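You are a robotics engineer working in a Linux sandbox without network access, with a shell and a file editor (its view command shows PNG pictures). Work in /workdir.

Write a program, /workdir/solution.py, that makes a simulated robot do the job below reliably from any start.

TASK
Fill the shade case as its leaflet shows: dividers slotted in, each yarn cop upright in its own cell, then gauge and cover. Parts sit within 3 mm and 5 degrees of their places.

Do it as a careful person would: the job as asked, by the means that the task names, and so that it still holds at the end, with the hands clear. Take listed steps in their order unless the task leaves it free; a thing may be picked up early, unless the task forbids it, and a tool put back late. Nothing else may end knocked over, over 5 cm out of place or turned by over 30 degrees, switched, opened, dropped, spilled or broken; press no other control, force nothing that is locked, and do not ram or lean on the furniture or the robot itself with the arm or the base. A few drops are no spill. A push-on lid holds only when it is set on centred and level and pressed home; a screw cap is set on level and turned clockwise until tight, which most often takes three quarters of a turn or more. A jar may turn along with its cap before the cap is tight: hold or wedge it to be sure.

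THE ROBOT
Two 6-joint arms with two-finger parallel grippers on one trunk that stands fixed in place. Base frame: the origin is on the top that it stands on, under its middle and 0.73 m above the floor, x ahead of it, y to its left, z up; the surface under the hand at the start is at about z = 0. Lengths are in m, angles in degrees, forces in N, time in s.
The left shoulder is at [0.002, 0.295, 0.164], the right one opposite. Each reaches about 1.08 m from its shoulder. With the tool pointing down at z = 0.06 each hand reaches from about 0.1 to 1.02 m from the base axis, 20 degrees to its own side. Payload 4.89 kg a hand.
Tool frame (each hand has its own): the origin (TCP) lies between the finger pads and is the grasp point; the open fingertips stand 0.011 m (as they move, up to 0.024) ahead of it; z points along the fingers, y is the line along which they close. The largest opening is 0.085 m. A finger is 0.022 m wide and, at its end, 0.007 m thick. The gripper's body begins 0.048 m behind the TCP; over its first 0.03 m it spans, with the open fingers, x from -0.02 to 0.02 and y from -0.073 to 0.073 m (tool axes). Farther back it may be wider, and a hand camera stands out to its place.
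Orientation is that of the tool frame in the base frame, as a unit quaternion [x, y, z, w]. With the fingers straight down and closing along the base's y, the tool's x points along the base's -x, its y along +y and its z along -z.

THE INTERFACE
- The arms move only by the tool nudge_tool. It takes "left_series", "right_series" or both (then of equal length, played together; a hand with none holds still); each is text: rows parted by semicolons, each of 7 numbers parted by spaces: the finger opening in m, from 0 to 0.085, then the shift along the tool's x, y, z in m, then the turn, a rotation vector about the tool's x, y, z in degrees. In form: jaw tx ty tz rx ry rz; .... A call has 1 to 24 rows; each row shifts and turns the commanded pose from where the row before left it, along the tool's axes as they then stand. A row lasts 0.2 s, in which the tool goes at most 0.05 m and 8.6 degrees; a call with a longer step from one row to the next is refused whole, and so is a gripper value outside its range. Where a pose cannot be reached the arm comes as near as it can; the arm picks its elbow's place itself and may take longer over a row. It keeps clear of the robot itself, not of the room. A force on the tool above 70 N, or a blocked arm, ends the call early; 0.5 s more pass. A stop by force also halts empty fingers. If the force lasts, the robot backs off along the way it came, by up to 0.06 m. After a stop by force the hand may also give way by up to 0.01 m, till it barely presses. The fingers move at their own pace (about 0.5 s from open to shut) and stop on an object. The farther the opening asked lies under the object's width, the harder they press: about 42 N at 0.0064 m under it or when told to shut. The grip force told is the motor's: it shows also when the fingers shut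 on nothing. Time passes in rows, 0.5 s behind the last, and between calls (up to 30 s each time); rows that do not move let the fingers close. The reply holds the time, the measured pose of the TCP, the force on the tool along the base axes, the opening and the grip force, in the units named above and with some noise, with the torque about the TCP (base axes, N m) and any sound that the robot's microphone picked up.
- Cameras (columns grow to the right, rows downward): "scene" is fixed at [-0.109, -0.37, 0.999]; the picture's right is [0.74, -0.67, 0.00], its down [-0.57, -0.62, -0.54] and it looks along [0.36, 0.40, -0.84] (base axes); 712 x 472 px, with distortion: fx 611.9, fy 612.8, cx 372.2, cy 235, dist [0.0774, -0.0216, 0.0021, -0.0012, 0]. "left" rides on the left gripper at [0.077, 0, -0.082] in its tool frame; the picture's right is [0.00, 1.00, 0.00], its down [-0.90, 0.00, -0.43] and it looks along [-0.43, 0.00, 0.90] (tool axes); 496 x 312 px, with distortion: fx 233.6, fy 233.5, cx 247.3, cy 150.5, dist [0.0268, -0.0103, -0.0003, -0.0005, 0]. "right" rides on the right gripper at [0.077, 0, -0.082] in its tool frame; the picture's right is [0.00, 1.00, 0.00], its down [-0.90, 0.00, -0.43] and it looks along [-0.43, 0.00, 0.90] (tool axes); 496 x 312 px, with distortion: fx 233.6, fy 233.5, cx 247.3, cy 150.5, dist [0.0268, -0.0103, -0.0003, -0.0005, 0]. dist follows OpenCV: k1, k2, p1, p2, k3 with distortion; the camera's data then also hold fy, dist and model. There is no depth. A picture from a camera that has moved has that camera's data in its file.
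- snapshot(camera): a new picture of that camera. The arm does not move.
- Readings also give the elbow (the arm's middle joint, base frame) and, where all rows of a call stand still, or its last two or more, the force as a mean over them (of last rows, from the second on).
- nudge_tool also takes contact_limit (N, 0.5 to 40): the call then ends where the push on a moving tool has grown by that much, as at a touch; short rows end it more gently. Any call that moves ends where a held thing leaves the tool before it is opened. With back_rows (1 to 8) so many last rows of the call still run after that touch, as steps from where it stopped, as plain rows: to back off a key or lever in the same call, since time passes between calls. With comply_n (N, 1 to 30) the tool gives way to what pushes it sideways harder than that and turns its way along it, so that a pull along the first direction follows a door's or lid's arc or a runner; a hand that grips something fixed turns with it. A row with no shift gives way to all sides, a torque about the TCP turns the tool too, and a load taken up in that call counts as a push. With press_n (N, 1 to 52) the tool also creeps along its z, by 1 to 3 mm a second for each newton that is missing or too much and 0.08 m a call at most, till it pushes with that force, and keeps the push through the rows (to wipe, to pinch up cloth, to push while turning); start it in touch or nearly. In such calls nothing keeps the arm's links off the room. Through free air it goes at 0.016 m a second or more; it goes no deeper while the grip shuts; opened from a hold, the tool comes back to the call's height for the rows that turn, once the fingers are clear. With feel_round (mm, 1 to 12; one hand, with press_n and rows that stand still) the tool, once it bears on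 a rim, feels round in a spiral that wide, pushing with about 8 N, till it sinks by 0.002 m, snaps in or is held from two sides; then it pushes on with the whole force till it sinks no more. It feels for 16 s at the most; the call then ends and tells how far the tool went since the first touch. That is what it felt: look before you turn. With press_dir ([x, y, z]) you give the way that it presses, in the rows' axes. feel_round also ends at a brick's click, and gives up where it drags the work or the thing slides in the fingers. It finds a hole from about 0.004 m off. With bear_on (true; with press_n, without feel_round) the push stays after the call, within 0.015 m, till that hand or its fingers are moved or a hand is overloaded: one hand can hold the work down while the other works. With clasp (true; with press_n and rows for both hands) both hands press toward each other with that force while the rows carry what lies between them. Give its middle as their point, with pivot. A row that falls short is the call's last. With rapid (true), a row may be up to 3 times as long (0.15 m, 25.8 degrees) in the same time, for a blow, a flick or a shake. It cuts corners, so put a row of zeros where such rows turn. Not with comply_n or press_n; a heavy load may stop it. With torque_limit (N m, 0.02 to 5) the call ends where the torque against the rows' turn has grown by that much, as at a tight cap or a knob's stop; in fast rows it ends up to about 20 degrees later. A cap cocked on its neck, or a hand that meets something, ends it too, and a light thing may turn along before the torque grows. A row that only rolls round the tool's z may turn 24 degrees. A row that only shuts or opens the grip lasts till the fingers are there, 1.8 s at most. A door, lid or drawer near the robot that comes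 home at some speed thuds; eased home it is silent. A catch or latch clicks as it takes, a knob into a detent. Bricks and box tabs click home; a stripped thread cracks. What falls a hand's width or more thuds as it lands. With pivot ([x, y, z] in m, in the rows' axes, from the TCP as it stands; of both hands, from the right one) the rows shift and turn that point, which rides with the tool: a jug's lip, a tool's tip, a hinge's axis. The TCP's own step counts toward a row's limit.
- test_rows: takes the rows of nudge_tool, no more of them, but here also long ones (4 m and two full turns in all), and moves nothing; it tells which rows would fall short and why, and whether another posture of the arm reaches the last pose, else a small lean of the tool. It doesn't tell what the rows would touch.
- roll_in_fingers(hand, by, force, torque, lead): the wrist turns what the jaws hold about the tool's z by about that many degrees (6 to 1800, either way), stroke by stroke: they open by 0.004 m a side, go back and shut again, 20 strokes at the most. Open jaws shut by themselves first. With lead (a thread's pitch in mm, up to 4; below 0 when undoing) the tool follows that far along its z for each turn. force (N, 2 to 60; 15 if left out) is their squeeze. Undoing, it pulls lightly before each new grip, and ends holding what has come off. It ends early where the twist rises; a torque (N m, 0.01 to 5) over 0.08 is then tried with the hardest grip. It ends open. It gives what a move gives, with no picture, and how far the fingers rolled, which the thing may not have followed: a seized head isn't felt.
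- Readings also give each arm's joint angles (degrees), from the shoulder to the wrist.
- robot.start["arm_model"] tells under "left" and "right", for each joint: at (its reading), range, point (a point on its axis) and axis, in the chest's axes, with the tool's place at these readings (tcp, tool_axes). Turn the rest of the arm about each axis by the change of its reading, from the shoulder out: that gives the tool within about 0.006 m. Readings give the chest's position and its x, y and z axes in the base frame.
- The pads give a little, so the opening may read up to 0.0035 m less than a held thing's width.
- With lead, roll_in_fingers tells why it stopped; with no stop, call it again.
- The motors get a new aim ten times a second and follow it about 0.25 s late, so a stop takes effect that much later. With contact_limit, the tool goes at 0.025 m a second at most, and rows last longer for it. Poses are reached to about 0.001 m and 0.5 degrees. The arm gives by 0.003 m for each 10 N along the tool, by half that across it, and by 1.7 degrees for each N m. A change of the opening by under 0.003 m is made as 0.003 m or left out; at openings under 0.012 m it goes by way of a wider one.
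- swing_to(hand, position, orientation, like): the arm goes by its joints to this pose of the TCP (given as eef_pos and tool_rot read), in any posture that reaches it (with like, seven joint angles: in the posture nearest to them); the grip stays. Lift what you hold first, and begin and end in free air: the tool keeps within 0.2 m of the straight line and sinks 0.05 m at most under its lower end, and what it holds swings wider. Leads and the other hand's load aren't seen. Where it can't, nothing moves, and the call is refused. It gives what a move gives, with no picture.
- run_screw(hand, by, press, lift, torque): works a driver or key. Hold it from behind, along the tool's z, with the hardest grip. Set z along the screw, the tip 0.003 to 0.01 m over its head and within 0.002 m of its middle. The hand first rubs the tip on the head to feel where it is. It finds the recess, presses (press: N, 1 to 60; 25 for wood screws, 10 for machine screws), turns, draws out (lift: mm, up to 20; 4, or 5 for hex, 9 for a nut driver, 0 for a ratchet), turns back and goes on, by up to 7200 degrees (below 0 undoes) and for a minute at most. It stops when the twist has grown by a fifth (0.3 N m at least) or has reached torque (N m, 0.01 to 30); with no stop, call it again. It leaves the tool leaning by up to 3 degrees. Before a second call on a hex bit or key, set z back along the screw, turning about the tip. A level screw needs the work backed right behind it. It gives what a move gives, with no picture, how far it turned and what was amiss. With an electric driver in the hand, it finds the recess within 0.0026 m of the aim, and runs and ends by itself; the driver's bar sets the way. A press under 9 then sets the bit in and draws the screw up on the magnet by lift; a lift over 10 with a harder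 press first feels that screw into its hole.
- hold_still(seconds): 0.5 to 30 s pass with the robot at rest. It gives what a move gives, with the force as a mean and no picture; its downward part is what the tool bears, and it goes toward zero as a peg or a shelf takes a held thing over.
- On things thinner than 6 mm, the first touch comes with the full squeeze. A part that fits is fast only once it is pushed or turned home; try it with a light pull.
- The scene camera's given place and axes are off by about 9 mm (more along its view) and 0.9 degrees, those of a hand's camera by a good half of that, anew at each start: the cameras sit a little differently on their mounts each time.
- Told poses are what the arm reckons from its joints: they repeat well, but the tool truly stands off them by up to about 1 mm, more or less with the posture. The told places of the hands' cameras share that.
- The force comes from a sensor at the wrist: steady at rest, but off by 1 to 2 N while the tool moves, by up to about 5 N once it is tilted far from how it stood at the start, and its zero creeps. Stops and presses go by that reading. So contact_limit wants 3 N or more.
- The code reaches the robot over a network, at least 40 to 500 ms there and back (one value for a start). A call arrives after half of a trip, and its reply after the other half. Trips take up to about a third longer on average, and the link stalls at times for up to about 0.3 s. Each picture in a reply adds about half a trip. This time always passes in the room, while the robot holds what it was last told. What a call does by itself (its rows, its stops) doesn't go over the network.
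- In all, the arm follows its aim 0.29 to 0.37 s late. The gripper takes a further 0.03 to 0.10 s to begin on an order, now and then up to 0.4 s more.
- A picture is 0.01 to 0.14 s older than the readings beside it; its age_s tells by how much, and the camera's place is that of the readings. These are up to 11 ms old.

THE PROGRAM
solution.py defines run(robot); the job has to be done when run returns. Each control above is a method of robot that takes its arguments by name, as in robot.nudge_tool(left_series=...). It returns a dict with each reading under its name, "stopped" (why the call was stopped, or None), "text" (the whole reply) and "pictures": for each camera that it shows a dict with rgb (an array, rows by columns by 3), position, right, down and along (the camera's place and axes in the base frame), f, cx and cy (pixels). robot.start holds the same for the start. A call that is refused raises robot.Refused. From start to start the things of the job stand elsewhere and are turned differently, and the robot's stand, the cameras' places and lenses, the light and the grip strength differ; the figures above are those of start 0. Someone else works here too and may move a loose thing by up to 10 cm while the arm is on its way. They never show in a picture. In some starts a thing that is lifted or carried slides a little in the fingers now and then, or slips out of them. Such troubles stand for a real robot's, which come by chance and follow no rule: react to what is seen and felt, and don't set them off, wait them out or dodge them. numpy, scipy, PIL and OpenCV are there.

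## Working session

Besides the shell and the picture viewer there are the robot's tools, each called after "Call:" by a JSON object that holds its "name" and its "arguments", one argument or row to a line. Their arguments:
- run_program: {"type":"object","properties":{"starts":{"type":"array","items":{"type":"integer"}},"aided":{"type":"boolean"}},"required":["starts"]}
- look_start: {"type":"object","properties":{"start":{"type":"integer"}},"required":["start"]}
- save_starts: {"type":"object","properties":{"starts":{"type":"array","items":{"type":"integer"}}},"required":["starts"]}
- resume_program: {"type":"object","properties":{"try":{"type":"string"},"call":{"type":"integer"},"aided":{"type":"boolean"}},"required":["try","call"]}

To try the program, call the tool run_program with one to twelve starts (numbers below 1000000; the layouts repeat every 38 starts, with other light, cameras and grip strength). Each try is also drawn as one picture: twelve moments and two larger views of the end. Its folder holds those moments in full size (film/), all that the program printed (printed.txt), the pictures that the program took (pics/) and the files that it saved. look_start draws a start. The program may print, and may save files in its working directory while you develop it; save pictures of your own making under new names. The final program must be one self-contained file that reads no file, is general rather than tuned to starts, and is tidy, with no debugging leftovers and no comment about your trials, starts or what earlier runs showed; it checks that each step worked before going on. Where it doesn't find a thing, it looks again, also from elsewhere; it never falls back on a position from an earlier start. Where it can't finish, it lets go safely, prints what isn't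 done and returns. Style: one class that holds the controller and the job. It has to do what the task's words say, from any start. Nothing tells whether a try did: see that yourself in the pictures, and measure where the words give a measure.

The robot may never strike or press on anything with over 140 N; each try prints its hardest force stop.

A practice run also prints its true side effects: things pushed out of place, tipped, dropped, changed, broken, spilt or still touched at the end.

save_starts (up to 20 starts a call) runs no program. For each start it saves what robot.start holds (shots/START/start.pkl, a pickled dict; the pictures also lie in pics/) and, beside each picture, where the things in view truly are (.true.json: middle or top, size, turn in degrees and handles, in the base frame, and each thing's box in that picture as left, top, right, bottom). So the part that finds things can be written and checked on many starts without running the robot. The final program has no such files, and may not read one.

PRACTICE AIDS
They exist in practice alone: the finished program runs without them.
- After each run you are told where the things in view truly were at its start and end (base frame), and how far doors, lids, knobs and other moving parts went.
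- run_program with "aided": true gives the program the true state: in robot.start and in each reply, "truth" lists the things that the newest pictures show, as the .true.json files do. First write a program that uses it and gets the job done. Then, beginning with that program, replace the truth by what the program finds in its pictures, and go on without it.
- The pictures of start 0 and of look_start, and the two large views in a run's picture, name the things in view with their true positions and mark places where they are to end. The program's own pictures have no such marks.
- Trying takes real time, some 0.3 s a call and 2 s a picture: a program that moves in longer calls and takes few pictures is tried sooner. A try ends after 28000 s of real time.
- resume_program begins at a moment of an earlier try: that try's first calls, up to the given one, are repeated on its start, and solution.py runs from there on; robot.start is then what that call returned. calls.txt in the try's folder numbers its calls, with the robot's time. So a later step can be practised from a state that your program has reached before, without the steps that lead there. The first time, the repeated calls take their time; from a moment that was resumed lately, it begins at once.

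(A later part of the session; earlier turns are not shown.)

```bash
cd /workdir; ls; wc -l src/*.py; cat src/70_track.py
```

```text
dev
pics
runs
shots
solution.py
src
start0
    59 src/00_head.py
   204 src/10_geom.py
   201 src/20_image.py
    83 src/30_case.py
   165 src/35_cops.py
   166 src/40_kit.py
   135 src/45_grips.py
   242 src/50_motion.py
   178 src/60_plan.py
   212 src/70_track.py
   400 src/80_job.py
  2045 total

    # ------------------------------------------------------------ keeping track of the parts

    def calibrate(self):
        """Finds the case and, on it, how each camera truly sits on its hand."""
        for attempt in range(6):
            view = self.look("right", np.array([0.35, 0.0, 0.03]) + self.random.normal(0, 0.04, 3) * [1, 1, 0] * (attempt > 0),
                             (-0.05, -0.05, 0.45))
            self.case = find_case(view) if view else None
            if self.case is not None:
                break
        else:
            raise Unfinished("the case was not found")
        for hand in HANDS[::-1]:
            fits = []
            for attempt in range(3):
                offsets = CASE_VIEWS @ turn(Z, 50 * attempt) * [1, 1 if hand == "right" else -1, 1]
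                views = self.looks(hand, [(self.case[:3, 3] + 0.03 * Z, *sight) for sight in zip(offsets, CASE_PANS)])
                fits += [fit_case_and_mount(views, self.case @ level_shift(self.random.normal(0, [0.003, 0.003, 0, 0.01])),
                                            nudged(self.random.normal(0, [0.003] * 3 + [0.005] * 3)))
                         for _ in range(30 * (len(views) > 3))]
                share, case, mount = max(fits, key=lambda fit: fit[0], default=(0, None, None))
                if share > 0.68:
                    break
            if share < 0.55:
                raise Unfinished(f"the {hand} camera could not be calibrated")
            self.case, self.mount[hand] = case, mount

    def survey(self):
        """Looks over the whole bench and finds all the parts."""
        views = []
        for hand in HANDS:
            views += self.looks(hand, [(self.case[:3, 3] + (x, y, 0.03), offset) for x, y, offset in BENCH_VIEWS[hand]])
        self.identify(views, np.repeat(self.case[:2, 3], 2) + BENCH)
        self.find_missing()

    def find_missing(self):
        """Looks, from more and more places, for the parts whose places are not known."""
        for attempt in range(8):
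            missing = [part for part in self.parts if part.pose is None]
            if not missing:
                return
            if missing[0].last is not None and attempt < 5:
                spots, reach = [missing[0].last[:3, 3] * [1, 1, 0]] * 3, 0.14 + 0.04 * attempt
            else:
                spots = grid(*np.linspace(BENCH[::2], BENCH[1::2], 7)[1::2].T, [0]) + self.case[:3, 3]
                reach = 0.2
            views = self.either_looks([(spot + self.random.normal(0, 0.015 * min(attempt, 3), 3) * [1, 1, 0] + 0.03 * Z,
                                        turn(Z, 120 * number + 70 * attempt) @ (0.11, 0, 0.25 + 0.02 * min(attempt, 3)))
                                       for number, spot in enumerate(spots)], attempt % 3 == 2)
            if views:
                area = np.stack([np.min(spots, 0)[:2] - reach, np.max(spots, 0)[:2] + reach], 1).ravel()
                self.identify(views, area, attempt > 0)
                for part in missing:
                    if part.pose is None and part.kind != "cop" and (attempt > 1 or not part.racked):
                        self.find_fallen(views, part, area + [-0.15, 0.15] * 2)
        missing = [part.name for part in self.parts if part.pose is None]
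        if missing:
            raise Unfinished("not found: " + ", ".join(missing))

    def found_at(self, part, pose):
        """Notes where a part is. Of two poses that look alike, it takes the one that points the way the part last did."""
        if part.kind == "cop":
            pose = settled("cop", self.case, pose)
        elif pose[:3, 0] @ (Y if part.last is None else part.last[:3, 0]) < 0:
            pose = pose @ HALF_TURN
        part.pose, part.last = pose, pose if part.last is None else part.last

    def identify(self, views, area, thorough=False):
        """Searches an area in the pictures for the parts whose places are not known."""
        def missing(kind):
            return [part for part in self.parts if part.kind == kind and part.pose is None and (part.racked or kind == "cop")]

        def accept(part, fit):
            if fit.tried > 25 and distance_to(self.solids()[5:], fit.pose[:3, 3]) > (0.012 if part.kind == "cop" else 0.002):
                self.found_at(part, fit.pose)

        for part in missing("cover"):
            fit = fit_part(views, part, find_cover(views, area, self.solids()[2:]), LEVEL, self.solids()[2:])
            if fit.share > 0.55:
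                accept(part, fit)
        if missing("long") + missing("short"):
            for kind, pose in find_dividers(views, area, self.solids()[2:] + [solid(self.case, (0.19, 0.22, 0.09))]):
                fit = fit_part(views, Record(kind=kind, fallen=False), pose, LEVEL, self.solids()[2:])
                if fit.share > 0.6 and missing(kind):
                    accept(missing(kind)[0], fit)
        for kind, anyhow in [("cop", False), ("gauge", False)] + [("cop", True)] * thorough:
            found = [candidate for part in missing(kind) for candidate in self.candidates(views, part, area, anyhow)]
            for mark, part, fit in sorted(found, key=lambda candidate: -candidate[0]):
                if part.pose is None and mark > LEAST[kind][2] and fit.share > LEAST[kind][1]:
                    accept(part, fit)

    def find_fallen(self, views, part, area):
        """Searches an area for a plate or the cover in any pose, then makes sure of it with pictures from all round."""
        def search(pictures, within):
            for other in self.parts:
                if other.pose is not None and other.colour in LOOK_ALIKES[part.colour]:
                    for view in pictures:
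                        paint_out(view, part.colour, other)
            return fit_fallen(pictures, part, within, solids)

        part.fallen, solids, tried = True, self.solids()[2:], [np.full(3, np.inf)]
        for rough in search(views, area):
            spot = rough.pose[:3, 3]
            if rough.mark < 0.15 or len(tried) > 2 or np.linalg.norm(spot - tried, axis=1).min() < 0.05:
                continue
            tried.append(spot)
            offset = np.array([0.13, 0, 0.28 if part.kind == "cover" else 0.19]) @ turn(Z, self.random.uniform(0, 60))
            near = self.either_looks([(spot, turn(Z, yaw) @ offset) for yaw in range(0, 360, 60)])
            if len(near) > 2:
                fit = search(near, np.repeat(spot[:2], 2) + np.multiply([-1, 1, -1, 1], SIZE[part.kind][0] / 2 + 0.07))[0]
                pose, clear = (fit.pose, 1) if part.kind == "cover" else right_way_up(near, part, fit.pose, solids)
                if fit.mark > 0.22 and (clear > 0.06 or part.kind == "gauge"):
                    self.found_at(part, pose)
                    return
        part.fallen = False

    def candidates(self, views, part, area, anyhow):
        """Where a cop or the gauge may be, as (mark, part, fit): at rest on the bench, or anyhow if asked or in the case."""
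        solids = self.solids()[2:]
        for height in (0.03, 0.06, 0.09) if anyhow else (0.032,):
            for spot in colour_spots(views, part, height, area, solids, 2 if anyhow else 5):
                near = [shape for shape in solids[3:] if distance_to([shape], spot) < 0.035]
                options = [] if anyhow else list(poses_at_rest(views, part, self.case, spot, near))
                in_case = part.kind == "cop" and not part.racked and ground(self.case, spot) == CASE_FLOOR
                if anyhow or in_case:
                    options += poses_anyhow(views, part, spot, near)
                for score, pose, spread in options:
                    if score > max(LEAST[part.kind][0], max(option[0] for option in options) - 0.12):
                        fit = fit_part(views, part, pose, spread, solids)
                        if in_case or self.fits_shade(views, part, fit.pose):
                            yield score * fit.share, part, fit

    @staticmethod
    def fits_shade(views, part, pose):
        """Tells white, grey and black apart, which differ in lightness alone, on the bench."""
        low, high = {"white": (0.1, 9), "grey": (-0.6, 0.1), "black": (-9, -0.6)}.get(part.colour, (None, None))
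        return low is None or low < lightness(views, pose) < high

    def confirm(self, views, part):
        """Measures a part anew where it is thought to be; tells whether it is there."""
        solids = self.solids(part)[2:]
        propped, lying = 0.05 < abs(part.pose[2, 2]) < 0.99, bool(part.kind == "cop" and part.pose[2, 2] < 0.99)
        spread = [0.004, 0.004, 0.003, 0.1, 0.1, 0.1] if propped else [0.004, 0.004, 0.0003, 0.002, 0.002, 0.06]
        fit = fit_part(views, part, part.pose, spread, solids, rounds=WIDE_SEARCH)
        changes = frame(np.outer([-0.012, 0.012], X)) if part.kind in PLATES else [frame(axes=turn(X, 180))] * lying
        for other in [fit_part(views, part, fit.pose @ change, spread, solids, rounds=WIDE_SEARCH) for change in changes]:
            fit = other if other.share > fit.share + 0.2 else fit
        there = fit.tried > 15 and fit.share > 0.45
        if there and part.kind == "cop" and (fit.tried < 35 or fit.share < 0.9):
            there = scores(views, part, fit.pose[None], solids)[0][0] > 0.2
        if there:
            part.pose = part.last = fit.pose
        return there

    def loose_near(self, centre, reach):
        """The cops and the cover that stand loose within that reach of a point."""
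        return [part for part in self.parts if part.kind not in PLATES and part.pose is not None and not part.done
                and distance_to(shapes(part.kind, part.pose), centre) < reach]

    def check_around(self, view, centre):
        """Forgets the places of the loose things near a point that the picture shows to be gone."""
        for part in self.loose_near(centre, 0.18):
            solids = self.solids(part)[2:]
            if part.kind == "cop":
                score, worth = scores([view], part, part.pose[None], solids)
                gone = worth[0] > 0.7 and score[0] < 0.08
            else:
                fit = fit_part([view], part, part.pose, LEVEL, solids)
                gone = fit.tried > 20 and fit.share < 0.2
            if gone:
                part.pose = None

    def case_in(self, views, solids=()):
        """The case's pose as these pictures show it, which takes out the arm's small errors in that posture."""
        solids = self.solids()[len(FIXTURES):] + list(solids)
        values, met, _ = fit_edges(views, lambda view, pose: case_edges(view, pose, solids),
                                   lambda values, view: (self.case @ level_shift(values), view.pose),
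                                   [0.001, 0.001, 0.0002, 0.004], ((0, 3), (0, 2), (0, 1.5)))
        return self.case @ level_shift(values) if met > 30 else self.case

    def verify(self, part):
        """Looks at a divider, the gauge or the cover at its place, and marks it as done if it is all the way down."""
        across = part.pose[:3, 1] * np.sign(part.pose[:3, 1] @ (-1, -1, 0))
        spread = [0.003] * 3 + [0.02] * 3 if part.kind == "cover" else [0.001, 0.0005, 0.004, 0.002, 0.03, 0.003]
        views = []
        for side in (1, -1):
            views += self.either_looks([(part.pose[:3, 3], side * 0.12 * across + (0.26 if part.kind == "cover" else 0.19) * Z)])
            if views:
                home = self.case_in(views) @ part.home
                fit = fit_part(views, part, part.pose, spread, self.solids(part)[2:], home[:3, :3])
                there = fit.tried > 15 and fit.share > 0.45
                if there and fit.pose[2, 3] - home[2, 3] < 0.002 and fit.pose[2, 2] > np.cos(np.radians(2)):
                    part.done = True
                    return
        part.pose = fit.pose if views and there else None

    def measure_cops(self):
        """How far each cop stands from the middle of its cell: None without its tip in sight, and not done without its yarn."""
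        views = self.looks("right", [(self.case[:3, 3] + 0.06 * Z, offset) for offset in CASE_VIEWS])
        if len(views) < 3:
            raise Unfinished("the case could not be looked over")
        self.case, offsets = self.case_in(views), {}
        for part in self.parts:
            if part.kind == "cop":
                home = self.case @ part.home
                fit = fit_part(views, part, home, [0.003, 0.003, 0.0002, 0.001, 0.001, 0.01], self.solids(part)[2:],
                               rounds=((3, 3), (0, 2), (0, 1.5)))
                seen = fit.tried > 15 and fit.share > 0.5
                part.pose, offsets[part.name] = (fit.pose, (fit.pose - home)[:3, 3]) if seen else (home, None)
                part.done = seen or scores(views, part, home[None], self.solids(part)[2:])[0][0] > 0.15
        return offsets
```

```bash
cd /workdir; cat src/80_job.py
```

```text
    # ------------------------------------------------------------ picking and placing

    def holding(self, hand):
        """Tells whether the hand still has its part; if not, the part's place is no longer known."""
        part = self.held[hand]
        if part:
            width = WIDTH[part.kind] + wider(part.kind, part.grip)
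            if abs(self.opening(hand) - width + 0.001) > (0.002 if width < 0.01 else 0.0038):
                part.last = frame((self.measured(hand) @ part.grip)[:3, 3], part.last[:3, :3])
                self.held[hand] = None
        return self.held[hand] is not None

    def pick(self, part, plans):
        """Takes a part by the first of the plans that can be reached and lifts it clear; returns the hand that has it."""
        def way():
            return way_in(part.kind, part.pose @ plan.turned, part.pose @ plan.turned @ inverse(plan.grip))

        for plan in plans:
            extra = wider(part.kind, plan.grip)
            self.jaw[plan.hand] = TAKE[part.kind] + extra
            if self.go(plan.hand, way()[0], plan.rest):
                break
            part.failures[plan.hand] += 0.25
        else:
            return None
        hand, expected = plan.hand, part.pose
        view = self.snap(hand)
        if not self.confirm([view], part):
            part.pose = None
        self.check_around(view, expected[:3, 3])
        if any(other.pose is None for other in self.parts) or not close(expected, part.pose, 0.005, 12):
            return None
        hover, _, _, grasp, _, clear = way()
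        if not (self.position(hand, hover) and self.straight(hand, grasp, contact_limit=5)):
            touched = self.state["stopped"]
            self.straight(hand, hover)
            for other in [part] + (self.loose_near(expected[:3, 3], 0.12) if touched else []):
                other.pose = None
            part.failures[hand] += 0.5
            return None
        by_edges = part.kind in PLATES and extra > 0
        if by_edges and not self.straight(hand, grasp @ frame(0.006 * Z), 0.002, contact_limit=3):
            advance = fingertips(WIDTH[part.kind] + extra) - fingertips(self.jaw[hand])
            self.straight(hand, self.aim[hand] @ frame((0.001 - advance) * Z), still=2)
        self.set_jaw(hand, 0 if part.kind in PLATES else WIDTH[part.kind] + extra - 0.0075)
        shift, rotation = difference(self.measured(hand), grasp)
        part.grip = frame(shift * [1, 0, 1], turn(Y, rotation[1])) @ plan.grip
        if by_edges and 0.001 < self.opening(hand) < 0.008:
            self.stand_up(hand)
        if part.racked and part.kind in PLATES and not part.fallen:
            self.racks += rack(part.kind, part.pose)
        part.pose, part.racked, part.fallen, part.done = None, False, False, False
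        self.held[hand], self.trued = part, False
        if self.holding(hand) and self.straight(hand, frame(0.012 * Z) @ grasp, 0.004):
            self.straight(hand, clear, 0.015)
        if not self.holding(hand):
            part.failures[hand] += 0.5 * (extra > 0)
            self.set_jaw(hand, TAKE[part.kind] + extra)
            self.straight(hand, clear)
        return hand if self.holding(hand) else None

    def stand_up(self, hand):
        """Stands a leaning plate, which has rolled up between the fingers, on its edge."""
        tips = self.aim[hand] @ frame(fingertips(0) * Z)
        upright = turn(unit(np.cross(Z, tips[:3, 1])), np.degrees(np.arcsin(tips[2, 1]))) @ tips[:3, :3]
        above = frame(tips[:3, 3] + 0.003 * Z, upright) @ frame(-fingertips(0) * Z)
        self.straight(hand, above, 0.002)
        self.straight(hand, frame(-0.01 * Z) @ above, 0.002, contact_limit=3)

    def hand_over(self, giver, part):
        """Passes a plate to the other hand, which holds it such that it can be slotted in; returns the hand that has it then."""
        taker, held_as = other_hand(giver), grips(part.kind)[0]
        costs = self.take_overs(taker, part, part.grip[None])[0]
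        options = ((grip, pose) for grip in held_as[np.argsort(costs)[:min(np.isfinite(costs).sum(), 3)]]
                   for pose in self.meetings({giver: part.grip, taker: grip}))
        for grip, pose in options:
            grasp, away, self.jaw[taker] = pose @ inverse(grip), frame(-0.07 * Z), TAKE_OVER
            if not (self.holding(giver) and self.go(giver, pose @ inverse(part.grip), None) and self.holding(giver)
                    and self.travel(taker, joints_for(taker, grasp @ away))):
                continue
            if self.straight(taker, grasp, contact_limit=4):
                self.set_jaw(taker, 0)
                if self.opening(taker) > 0.002:
                    self.set_jaw(giver, TAKE[part.kind] + wider(part.kind, part.grip))
                    part.grip, self.held[giver], self.held[taker] = grip, None, part
                    self.straight(giver, self.aim[giver] @ away, 0.015)
                    self.level(taker, part)
                    return taker if self.holding(taker) else None
                self.set_jaw(taker, TAKE_OVER)
            self.straight(taker, grasp @ away)
            break
        self.carry(giver, part, self.ranked(giver, part, "back", frame(0.02 * Z) @ part.last[None], 0))
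        part.failures[giver] += 0.5
        self.let_down(giver)
        return None

    @staticmethod
    def measure_grip(view, part):
        """Measures how a part sits in the fingers; tells whether that is about as it was thought to."""
        def measure(x=0, z=0, angle=0):
            slid = view.tool @ frame((x, 0, z + 0.012), turn(Y, angle)) @ frame(-0.012 * Z) @ part.grip
            return fit_part([view], part, slid, spread, axes=view.tool[:3, :3], rounds=((6, 4), (0, 3), (0, 2)))

        def merit(fit):
            return (fit.tried > 15) * fit.share - np.linalg.norm(difference(expected, fit.pose), axis=1) @ (25, 0.012)

        spread = {"cop": [0.002, 0.0005, 0.001, 0.003, 0.03, 0.003],
                  "cover": [0.001, 0.001, 0.001, 0.01, 0.02, 0.02]}.get(part.kind, [0.002, 0.0005, 0.0003, 0.002, 0.002, 0.005])
        expected, fit = view.tool @ part.grip, measure()
        good, shift, angle = {"cop": (0.8, 0.007, 20), "cover": (0.55, 0.004, 4)}.get(part.kind, (0, 0, 0))
        if fit.share < good:
            fit = max((measure(*slide) for slide in grid([0, -shift, shift], [0, 0.006, 0.012], [0, -angle, angle])), key=merit)
        if fit.tried > 15 and fit.share > 0.45:
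            part.grip = inverse(view.tool) @ fit.pose
        return close(expected, view.tool @ part.grip, 0.004, 4)

    def carry(self, hand, part, plans):
        """Takes the held part over the first of the planned places that can be reached, and returns that plan."""
        for plan in plans:
            above = way_out(part.kind, plan.target, plan.target @ inverse(part.grip))[0]
            if self.holding(hand) and self.go(hand, above, plan.rest):
                return plan if self.holding(hand) else None
        return None

    def put(self, hand, part, home):
        """Sets the held part down: at its place if that can be done with this grip, else somewhere handier, else where it is."""
        misses = 0
        for attempt in range(10):
            plan = self.carry(hand, part, self.plan_put(hand, part, home and misses < 2 and attempt < 5))
            view = self.snap(hand) if plan else None
            if not self.holding(hand):
                return
            if not (plan and self.measure_grip(view, part)):
                continue
            target = plan.target
            if plan.to == "home":
                seen = self.case_in([view], shapes(part.kind, view.tool @ part.grip))
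                target = between(self.case, seen, [0.5])[0] @ inverse(self.case) @ target
            way = way_out(part.kind, target, target @ inverse(part.grip))
            if plan.to != "home" or part.kind == "cop":
                down = self.set_down(hand, way)
            else:
                down = self.seat_cover(hand, way) if part.kind == "cover" else self.slot_in(hand, part, target)
            if self.holding(hand) and (down or plan.to != "home"):
                self.release(hand, part, way)
                if part.kind == "cop":
                    part.done = plan.to == "home"
                elif plan.to == "home":
                    self.verify(part)
                elif part.kind in PLATES:
                    part.pose = None
                return
            misses += 1
            self.straight(hand, frame((way[0] - self.aim[hand])[2, 3] * Z) @ self.aim[hand], 0.006)
            if part.kind in PLATES and self.holding(hand):
                self.level(hand, part)
            if not self.holding(hand):
                return
        part.failures[hand] += 0.5
        self.let_down(hand)

    def set_down(self, hand, way):
        """Lowers a part until it touches; tells whether that was at the expected height."""
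        if self.position(hand, way[0]):
            self.straight(hand, frame(-0.005 * Z) @ way[2], contact_limit=4)
        return self.measured(hand)[2, 3] - way[2][2, 3] < 0.006

    def seat_cover(self, hand, way):
        """Lowers the cover, and each time that it lands on the case's rim a little further to the side that bears."""
        for step in (0.0013, 0.0013, 0.001, 0.001, 0.0013, 0.0008, 0.0008):
            if self.set_down(hand, way) or not self.holding(hand):
                return True
            landed, loads = self.aim[hand], []
            for height in (-0.0015, 0.004):
                self.straight(hand, frame(height * Z) @ landed, 0.002, still=3)
                loads.append(self.wrench(hand))
            way = frame(step * unit(np.cross(Z, (loads[0] - loads[1])[3:]))) @ way
        return False

    def release(self, hand, part, way):
        """Lets go of a part that has been set down and draws the hand back."""
        part.pose = part.last = self.measured(hand) @ part.grip
        if part.kind == "cop":
            part.pose = part.last = settled("cop", self.case, part.pose)
        self.held[hand] = None
        self.set_jaw(hand, RELEASE[part.kind] + wider(part.kind, part.grip))
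        shift = frame((self.aim[hand] - way[2])[:3, 3])
        for pose, step in zip(way[3:], (0.007, 0.015, 0.025)):
            self.straight(hand, shift @ pose, step)

    def level(self, hand, part):
        """Presses the lower edge of a divider or the gauge on the case's front wall, which squares it in the fingers."""
        place = frame((GAUGE_SLOT - 0.004, 0.068 * (part.kind == "gauge"), RIM + SIZE[part.kind][2] / 2), turn(Z, 90))
        plan = self.carry(hand, part, self.ranked(hand, part, "wall", self.case @ place @ np.array([np.eye(4), HALF_TURN]), 0))
        if plan:
            tool = plan.target @ inverse(part.grip)
            self.straight(hand, frame(-0.008 * Z) @ tool, contact_limit=14)
            part.grip = inverse(frame((self.measured(hand) - tool)[2, 3] * Z) @ tool) @ plan.target
            self.straight(hand, way_out(part.kind, plan.target, tool)[0], 0.015)

    def wrench(self, hand):
        return np.r_[self.state.get(hand + "_mean force", self.state[hand + "_wrist_force"]), self.state[hand + "_wrist_torque"]]

    def slot_in(self, hand, part, target):
        """Feels a divider or the gauge into its grooves, first the end under the camera; tells whether it went home.

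        The place of its lower edge is told by five lengths from the grooves' mouth: along it, the two ends sideways
        and the two ends' heights. The loads on it are told in the same way.
        """
        length, _, height = SIZE[part.kind]
        depth = RIM - target[2, 3] + height / 2
        lower_edge = frame(-height / 2 * Z) @ (np.eye(4) if part.grip[0, 0] > 0 else HALF_TURN)
        mouth = frame(depth * Z) @ target @ lower_edge
        to_pose = np.array([[1, 0, 0, 0, 0], [0, 0.5, 0.5, 0, 0], [0, 0, 0, 0.5, 0.5], [0, 0, 0, 0, 0],
                            [0, 0, 0, -1 / length, 1 / length], [0, 1 / length, -1 / length, 0, 0]])

        def tool(place):
            return mouth @ nudged(to_pose @ place) @ inverse(part.grip @ lower_edge)

        def move(place, step=0.002):
            self.straight(hand, tool(place), step / 2, still=2)
            force, torque = (self.wrench(hand) - unloaded).reshape(2, 3)
            torque = torque + np.cross((self.measured(hand) - mouth)[:3, 3], force)
            return np.r_[force @ mouth[:3, :3], torque @ mouth[:3, :3]] @ to_pose

        def give_way(load):
            place[:3] += np.array([0.00015, 0.0003, 0.0003]) * (load[:3] - np.clip(load[:3], [-1.2, -0.6, -0.6], [1.2, 0.6, 0.6]))

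        def lower(end):
            swings, load = [0.0015, -0.0015, 0.0025, -0.0025, 0.0035, -0.0035, 0.005, -0.005], np.zeros(5)
            while load[3:].sum() > 2.2 or place[3 + end] > -0.0039:
                if load[3:].sum() <= 2.2:
                    place[3 + end:] -= 0.0013 if place[3 + end] < 0.002 else place[3 + end]
                elif swings and self.holding(hand):
                    place[1 + end] = swings.pop(0)
                    load = move(place, 0.001)
                else:
                    return False
                give_way(load)
                load = move(place)
            return True

        def push_on():
            while place[0] < 0.008 and move(place)[0] > -2.5:
                place[0] += 0.0011

        def find_groove():
            for swing in (0.0025, 0.004, 0.006):
                push_on()
                plus, minus = (move(np.r_[place[0], side, place[2:]], 0.001)[1:3].sum() for side in (swing, -swing))
                if minus - plus > 6:
                    place[1] = swing * np.clip((minus + plus) / (minus - plus), -1, 1)
                    return True
            return False

        place = np.array([-0.006, 0, 0, 0.003, 0.015])
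        if not (self.straight(hand, frame(0.01 * Z) @ tool(place), 0.015)
                and self.straight(hand, tool(place), contact_limit=4) and self.position(hand, tool(place))):
            return False
        self.send(hand, self.aim[hand][None], still=2)
        unloaded = self.wrench(hand)
        if not lower(0):
            return False
        place[0] += 0.003
        if part.kind != "gauge" and not find_groove():
            return False
        push_on()
        place[0] -= 0.0008
        if not lower(1):
            return False
        wiggles, load = 0, np.zeros(5)
        while self.holding(hand) and wiggles < 8:
            reached = mouth[2, 3] - (self.measured(hand) @ part.grip @ lower_edge)[2, 3]
            push = load[3:].sum()
            if push > 5 and reached > depth - 0.003:
                return True
            if push > 5:
                wiggles += 1
                circle = (0.0008 + 0.0002 * wiggles) * (turn(Z, np.arange(0, 720, 60)) @ X)
                self.send(hand, np.array([tool(place + (x, y, y * (-1) ** (wiggles // 3), 0, 0)) for x, y, _ in circle]))
            elif place[3:].mean() < -depth - 0.008:
                return False
            else:
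                place[3:] = place[3:].mean() - 0.003
            give_way(load)
            load = move(place)
        return False

    # ------------------------------------------------------------ the job

    def make_room(self, part):
        """Moves aside the nearest of the parts that may be in the way of taking this one; tells whether there was one."""
        from_case = ("cop", "gauge") if part.fallen or self.over_case(part) else ()
        others = [other for other in self.parts
                  if other is not part and other.kind in (from_case if other.done else ("cop", "cover"))]
        gaps = [distance_to(shapes(other.kind, other.pose), apply(part.pose, hull(part.kind)[:, :3])).min() for other in others]
        for index in np.argsort(gaps + self.random.uniform(0, 0.01, len(gaps))):
            plans = self.plan(others[index], False) if gaps[index] < 0.08 else []
            if plans:
                hand = self.pick(others[index], plans)
                if hand:
                    self.put(hand, others[index], False)
                return True
        return False

    def advance(self, part):
        """Takes a part once and brings it to its place, or nearer to being placed. A cover that fell on the case is set aside."""
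        home, plans = part.kind != "cover" or self.trued, []
        while not plans:
            part.tries += 1
            if part.tries > 14:
                raise Unfinished(f"the {part.name} could not be brought to its place")
            plans = self.plan(part, home)
            if not plans and not self.make_room(part):
                part.pose, part.tries = None, part.tries + 2
            self.find_missing()
        hand = self.pick(part, plans)
        if hand and part.kind in PLATES and not self.plan_put(hand, part, home):
            hand = self.hand_over(hand, part)
        if hand:
            self.put(hand, part, home)

    def pinch(self, part, goal, yaw):
        """Closes the fingers on a cop in its cell, which slides it to the goal that way; tells whether a cop was felt."""
        poses, held_as = goal @ frame(axes=turn(Z, yaw + grid([0, 180], [0, -6, 6]).sum(1))), grips("cop")[0][0]
        for hand in HANDS:
            costs, rests = self.judge(hand, way_in("cop", poses, poses @ inverse(held_as)), TAKE["cop"], part)
            for index in np.argsort(costs + np.tile([0, 2, 2], 2))[:3]:
                hover, _, _, grasp, _, _ = way_in("cop", poses[index], poses[index] @ inverse(held_as))
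                self.jaw[hand] = TAKE["cop"]
                if np.isfinite(costs[index]) and self.go(hand, hover, rests[index]):
                    felt = False
                    if self.straight(hand, grasp, contact_limit=5) and self.position(hand, grasp):
                        self.set_jaw(hand, WIDTH["cop"] - 0.006)
                        felt = self.opening(hand) > WIDTH["cop"] - 0.003
                        self.set_jaw(hand, TAKE["cop"])
                    self.straight(hand, hover, 0.015)
                    return felt
        return False

    def true_up(self):
        """Measures the cops in the case and slides those that are off to the middles of their cells, until none is."""
        cops, felt = [part for part in self.parts if part.kind == "cop"], set()
        for _ in range(5):
            offsets, pinched = self.measure_cops(), set()
            gaps = {name: np.linalg.norm(offset) for name, offset in offsets.items() if offset is not None}
            off = [part for part in cops if part.done and (
                gaps.get(part.name, 0) > 0.0018 if part.name in felt else gaps.get(part.name, 1) > 0.0014)]
            for yaw in (45, 135):
                for part in off:
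                    offset = offsets[part.name]
                    beyond = -0.5 * offset if offset is not None and part.name in felt else np.zeros(3)
                    if (offset is None or abs(offset @ turn(Z, yaw) @ Y) > 0.0008) and self.pinch(
                            part, frame(beyond) @ self.case @ part.home, yaw):
                        pinched.add(part.name)
            felt |= pinched
            for part in cops:
                if not part.done or (offsets[part.name] is None and part.name not in felt):
                    part.done, part.pose = False, None
            self.trued = all(part.done for part in cops)
            if not (pinched and self.trued):
                break
        self.doubtful = [part.name for part in off if part.done and gaps.get(part.name, 1) > 0.0025]

    def let_down(self, hand):
        """Lowers whatever a hand holds onto what is under it, and lets go."""
        if self.holding(hand):
            above, part, self.held[hand] = self.aim[hand], self.held[hand], None
            self.straight(hand, frame(-0.4 * Z) @ above, contact_limit=4)
            part.last = self.measured(hand) @ part.grip
            self.set_jaw(hand, RELEASE[part.kind] + wider(part.kind, part.grip))
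            self.straight(hand, above, 0.01)

    def over_case(self, part):
        return np.abs(apply(inverse(self.case), apply(part.pose, hull(part.kind)[:, :3]))[:, :2]).max(1).min() < 0.11

    def run(self):
        try:
            self.calibrate()
            self.survey()
            while part := next((part for part in self.parts if not part.done), None):
                if part.kind in ("gauge", "cover") and not (self.trued or self.over_case(part)):
                    self.true_up()
                else:
                    self.advance(part)
                self.find_missing()
        except (Unfinished, self.robot.Refused) as reason:
            print(f"Stopped: {reason}.")
        for hand in HANDS:
            self.let_down(hand)
            self.park(hand)
        if self.doubtful:
            print("May stand a little off the middle of its cell: " + ", ".join(self.doubtful) + ".")
        undone = [part.name for part in self.parts if not part.done]
        print("Not done: " + ", ".join(undone) + "." if undone else "The case is filled and covered.")


def run(robot):
    ShadeCaseJob(robot).run()
```

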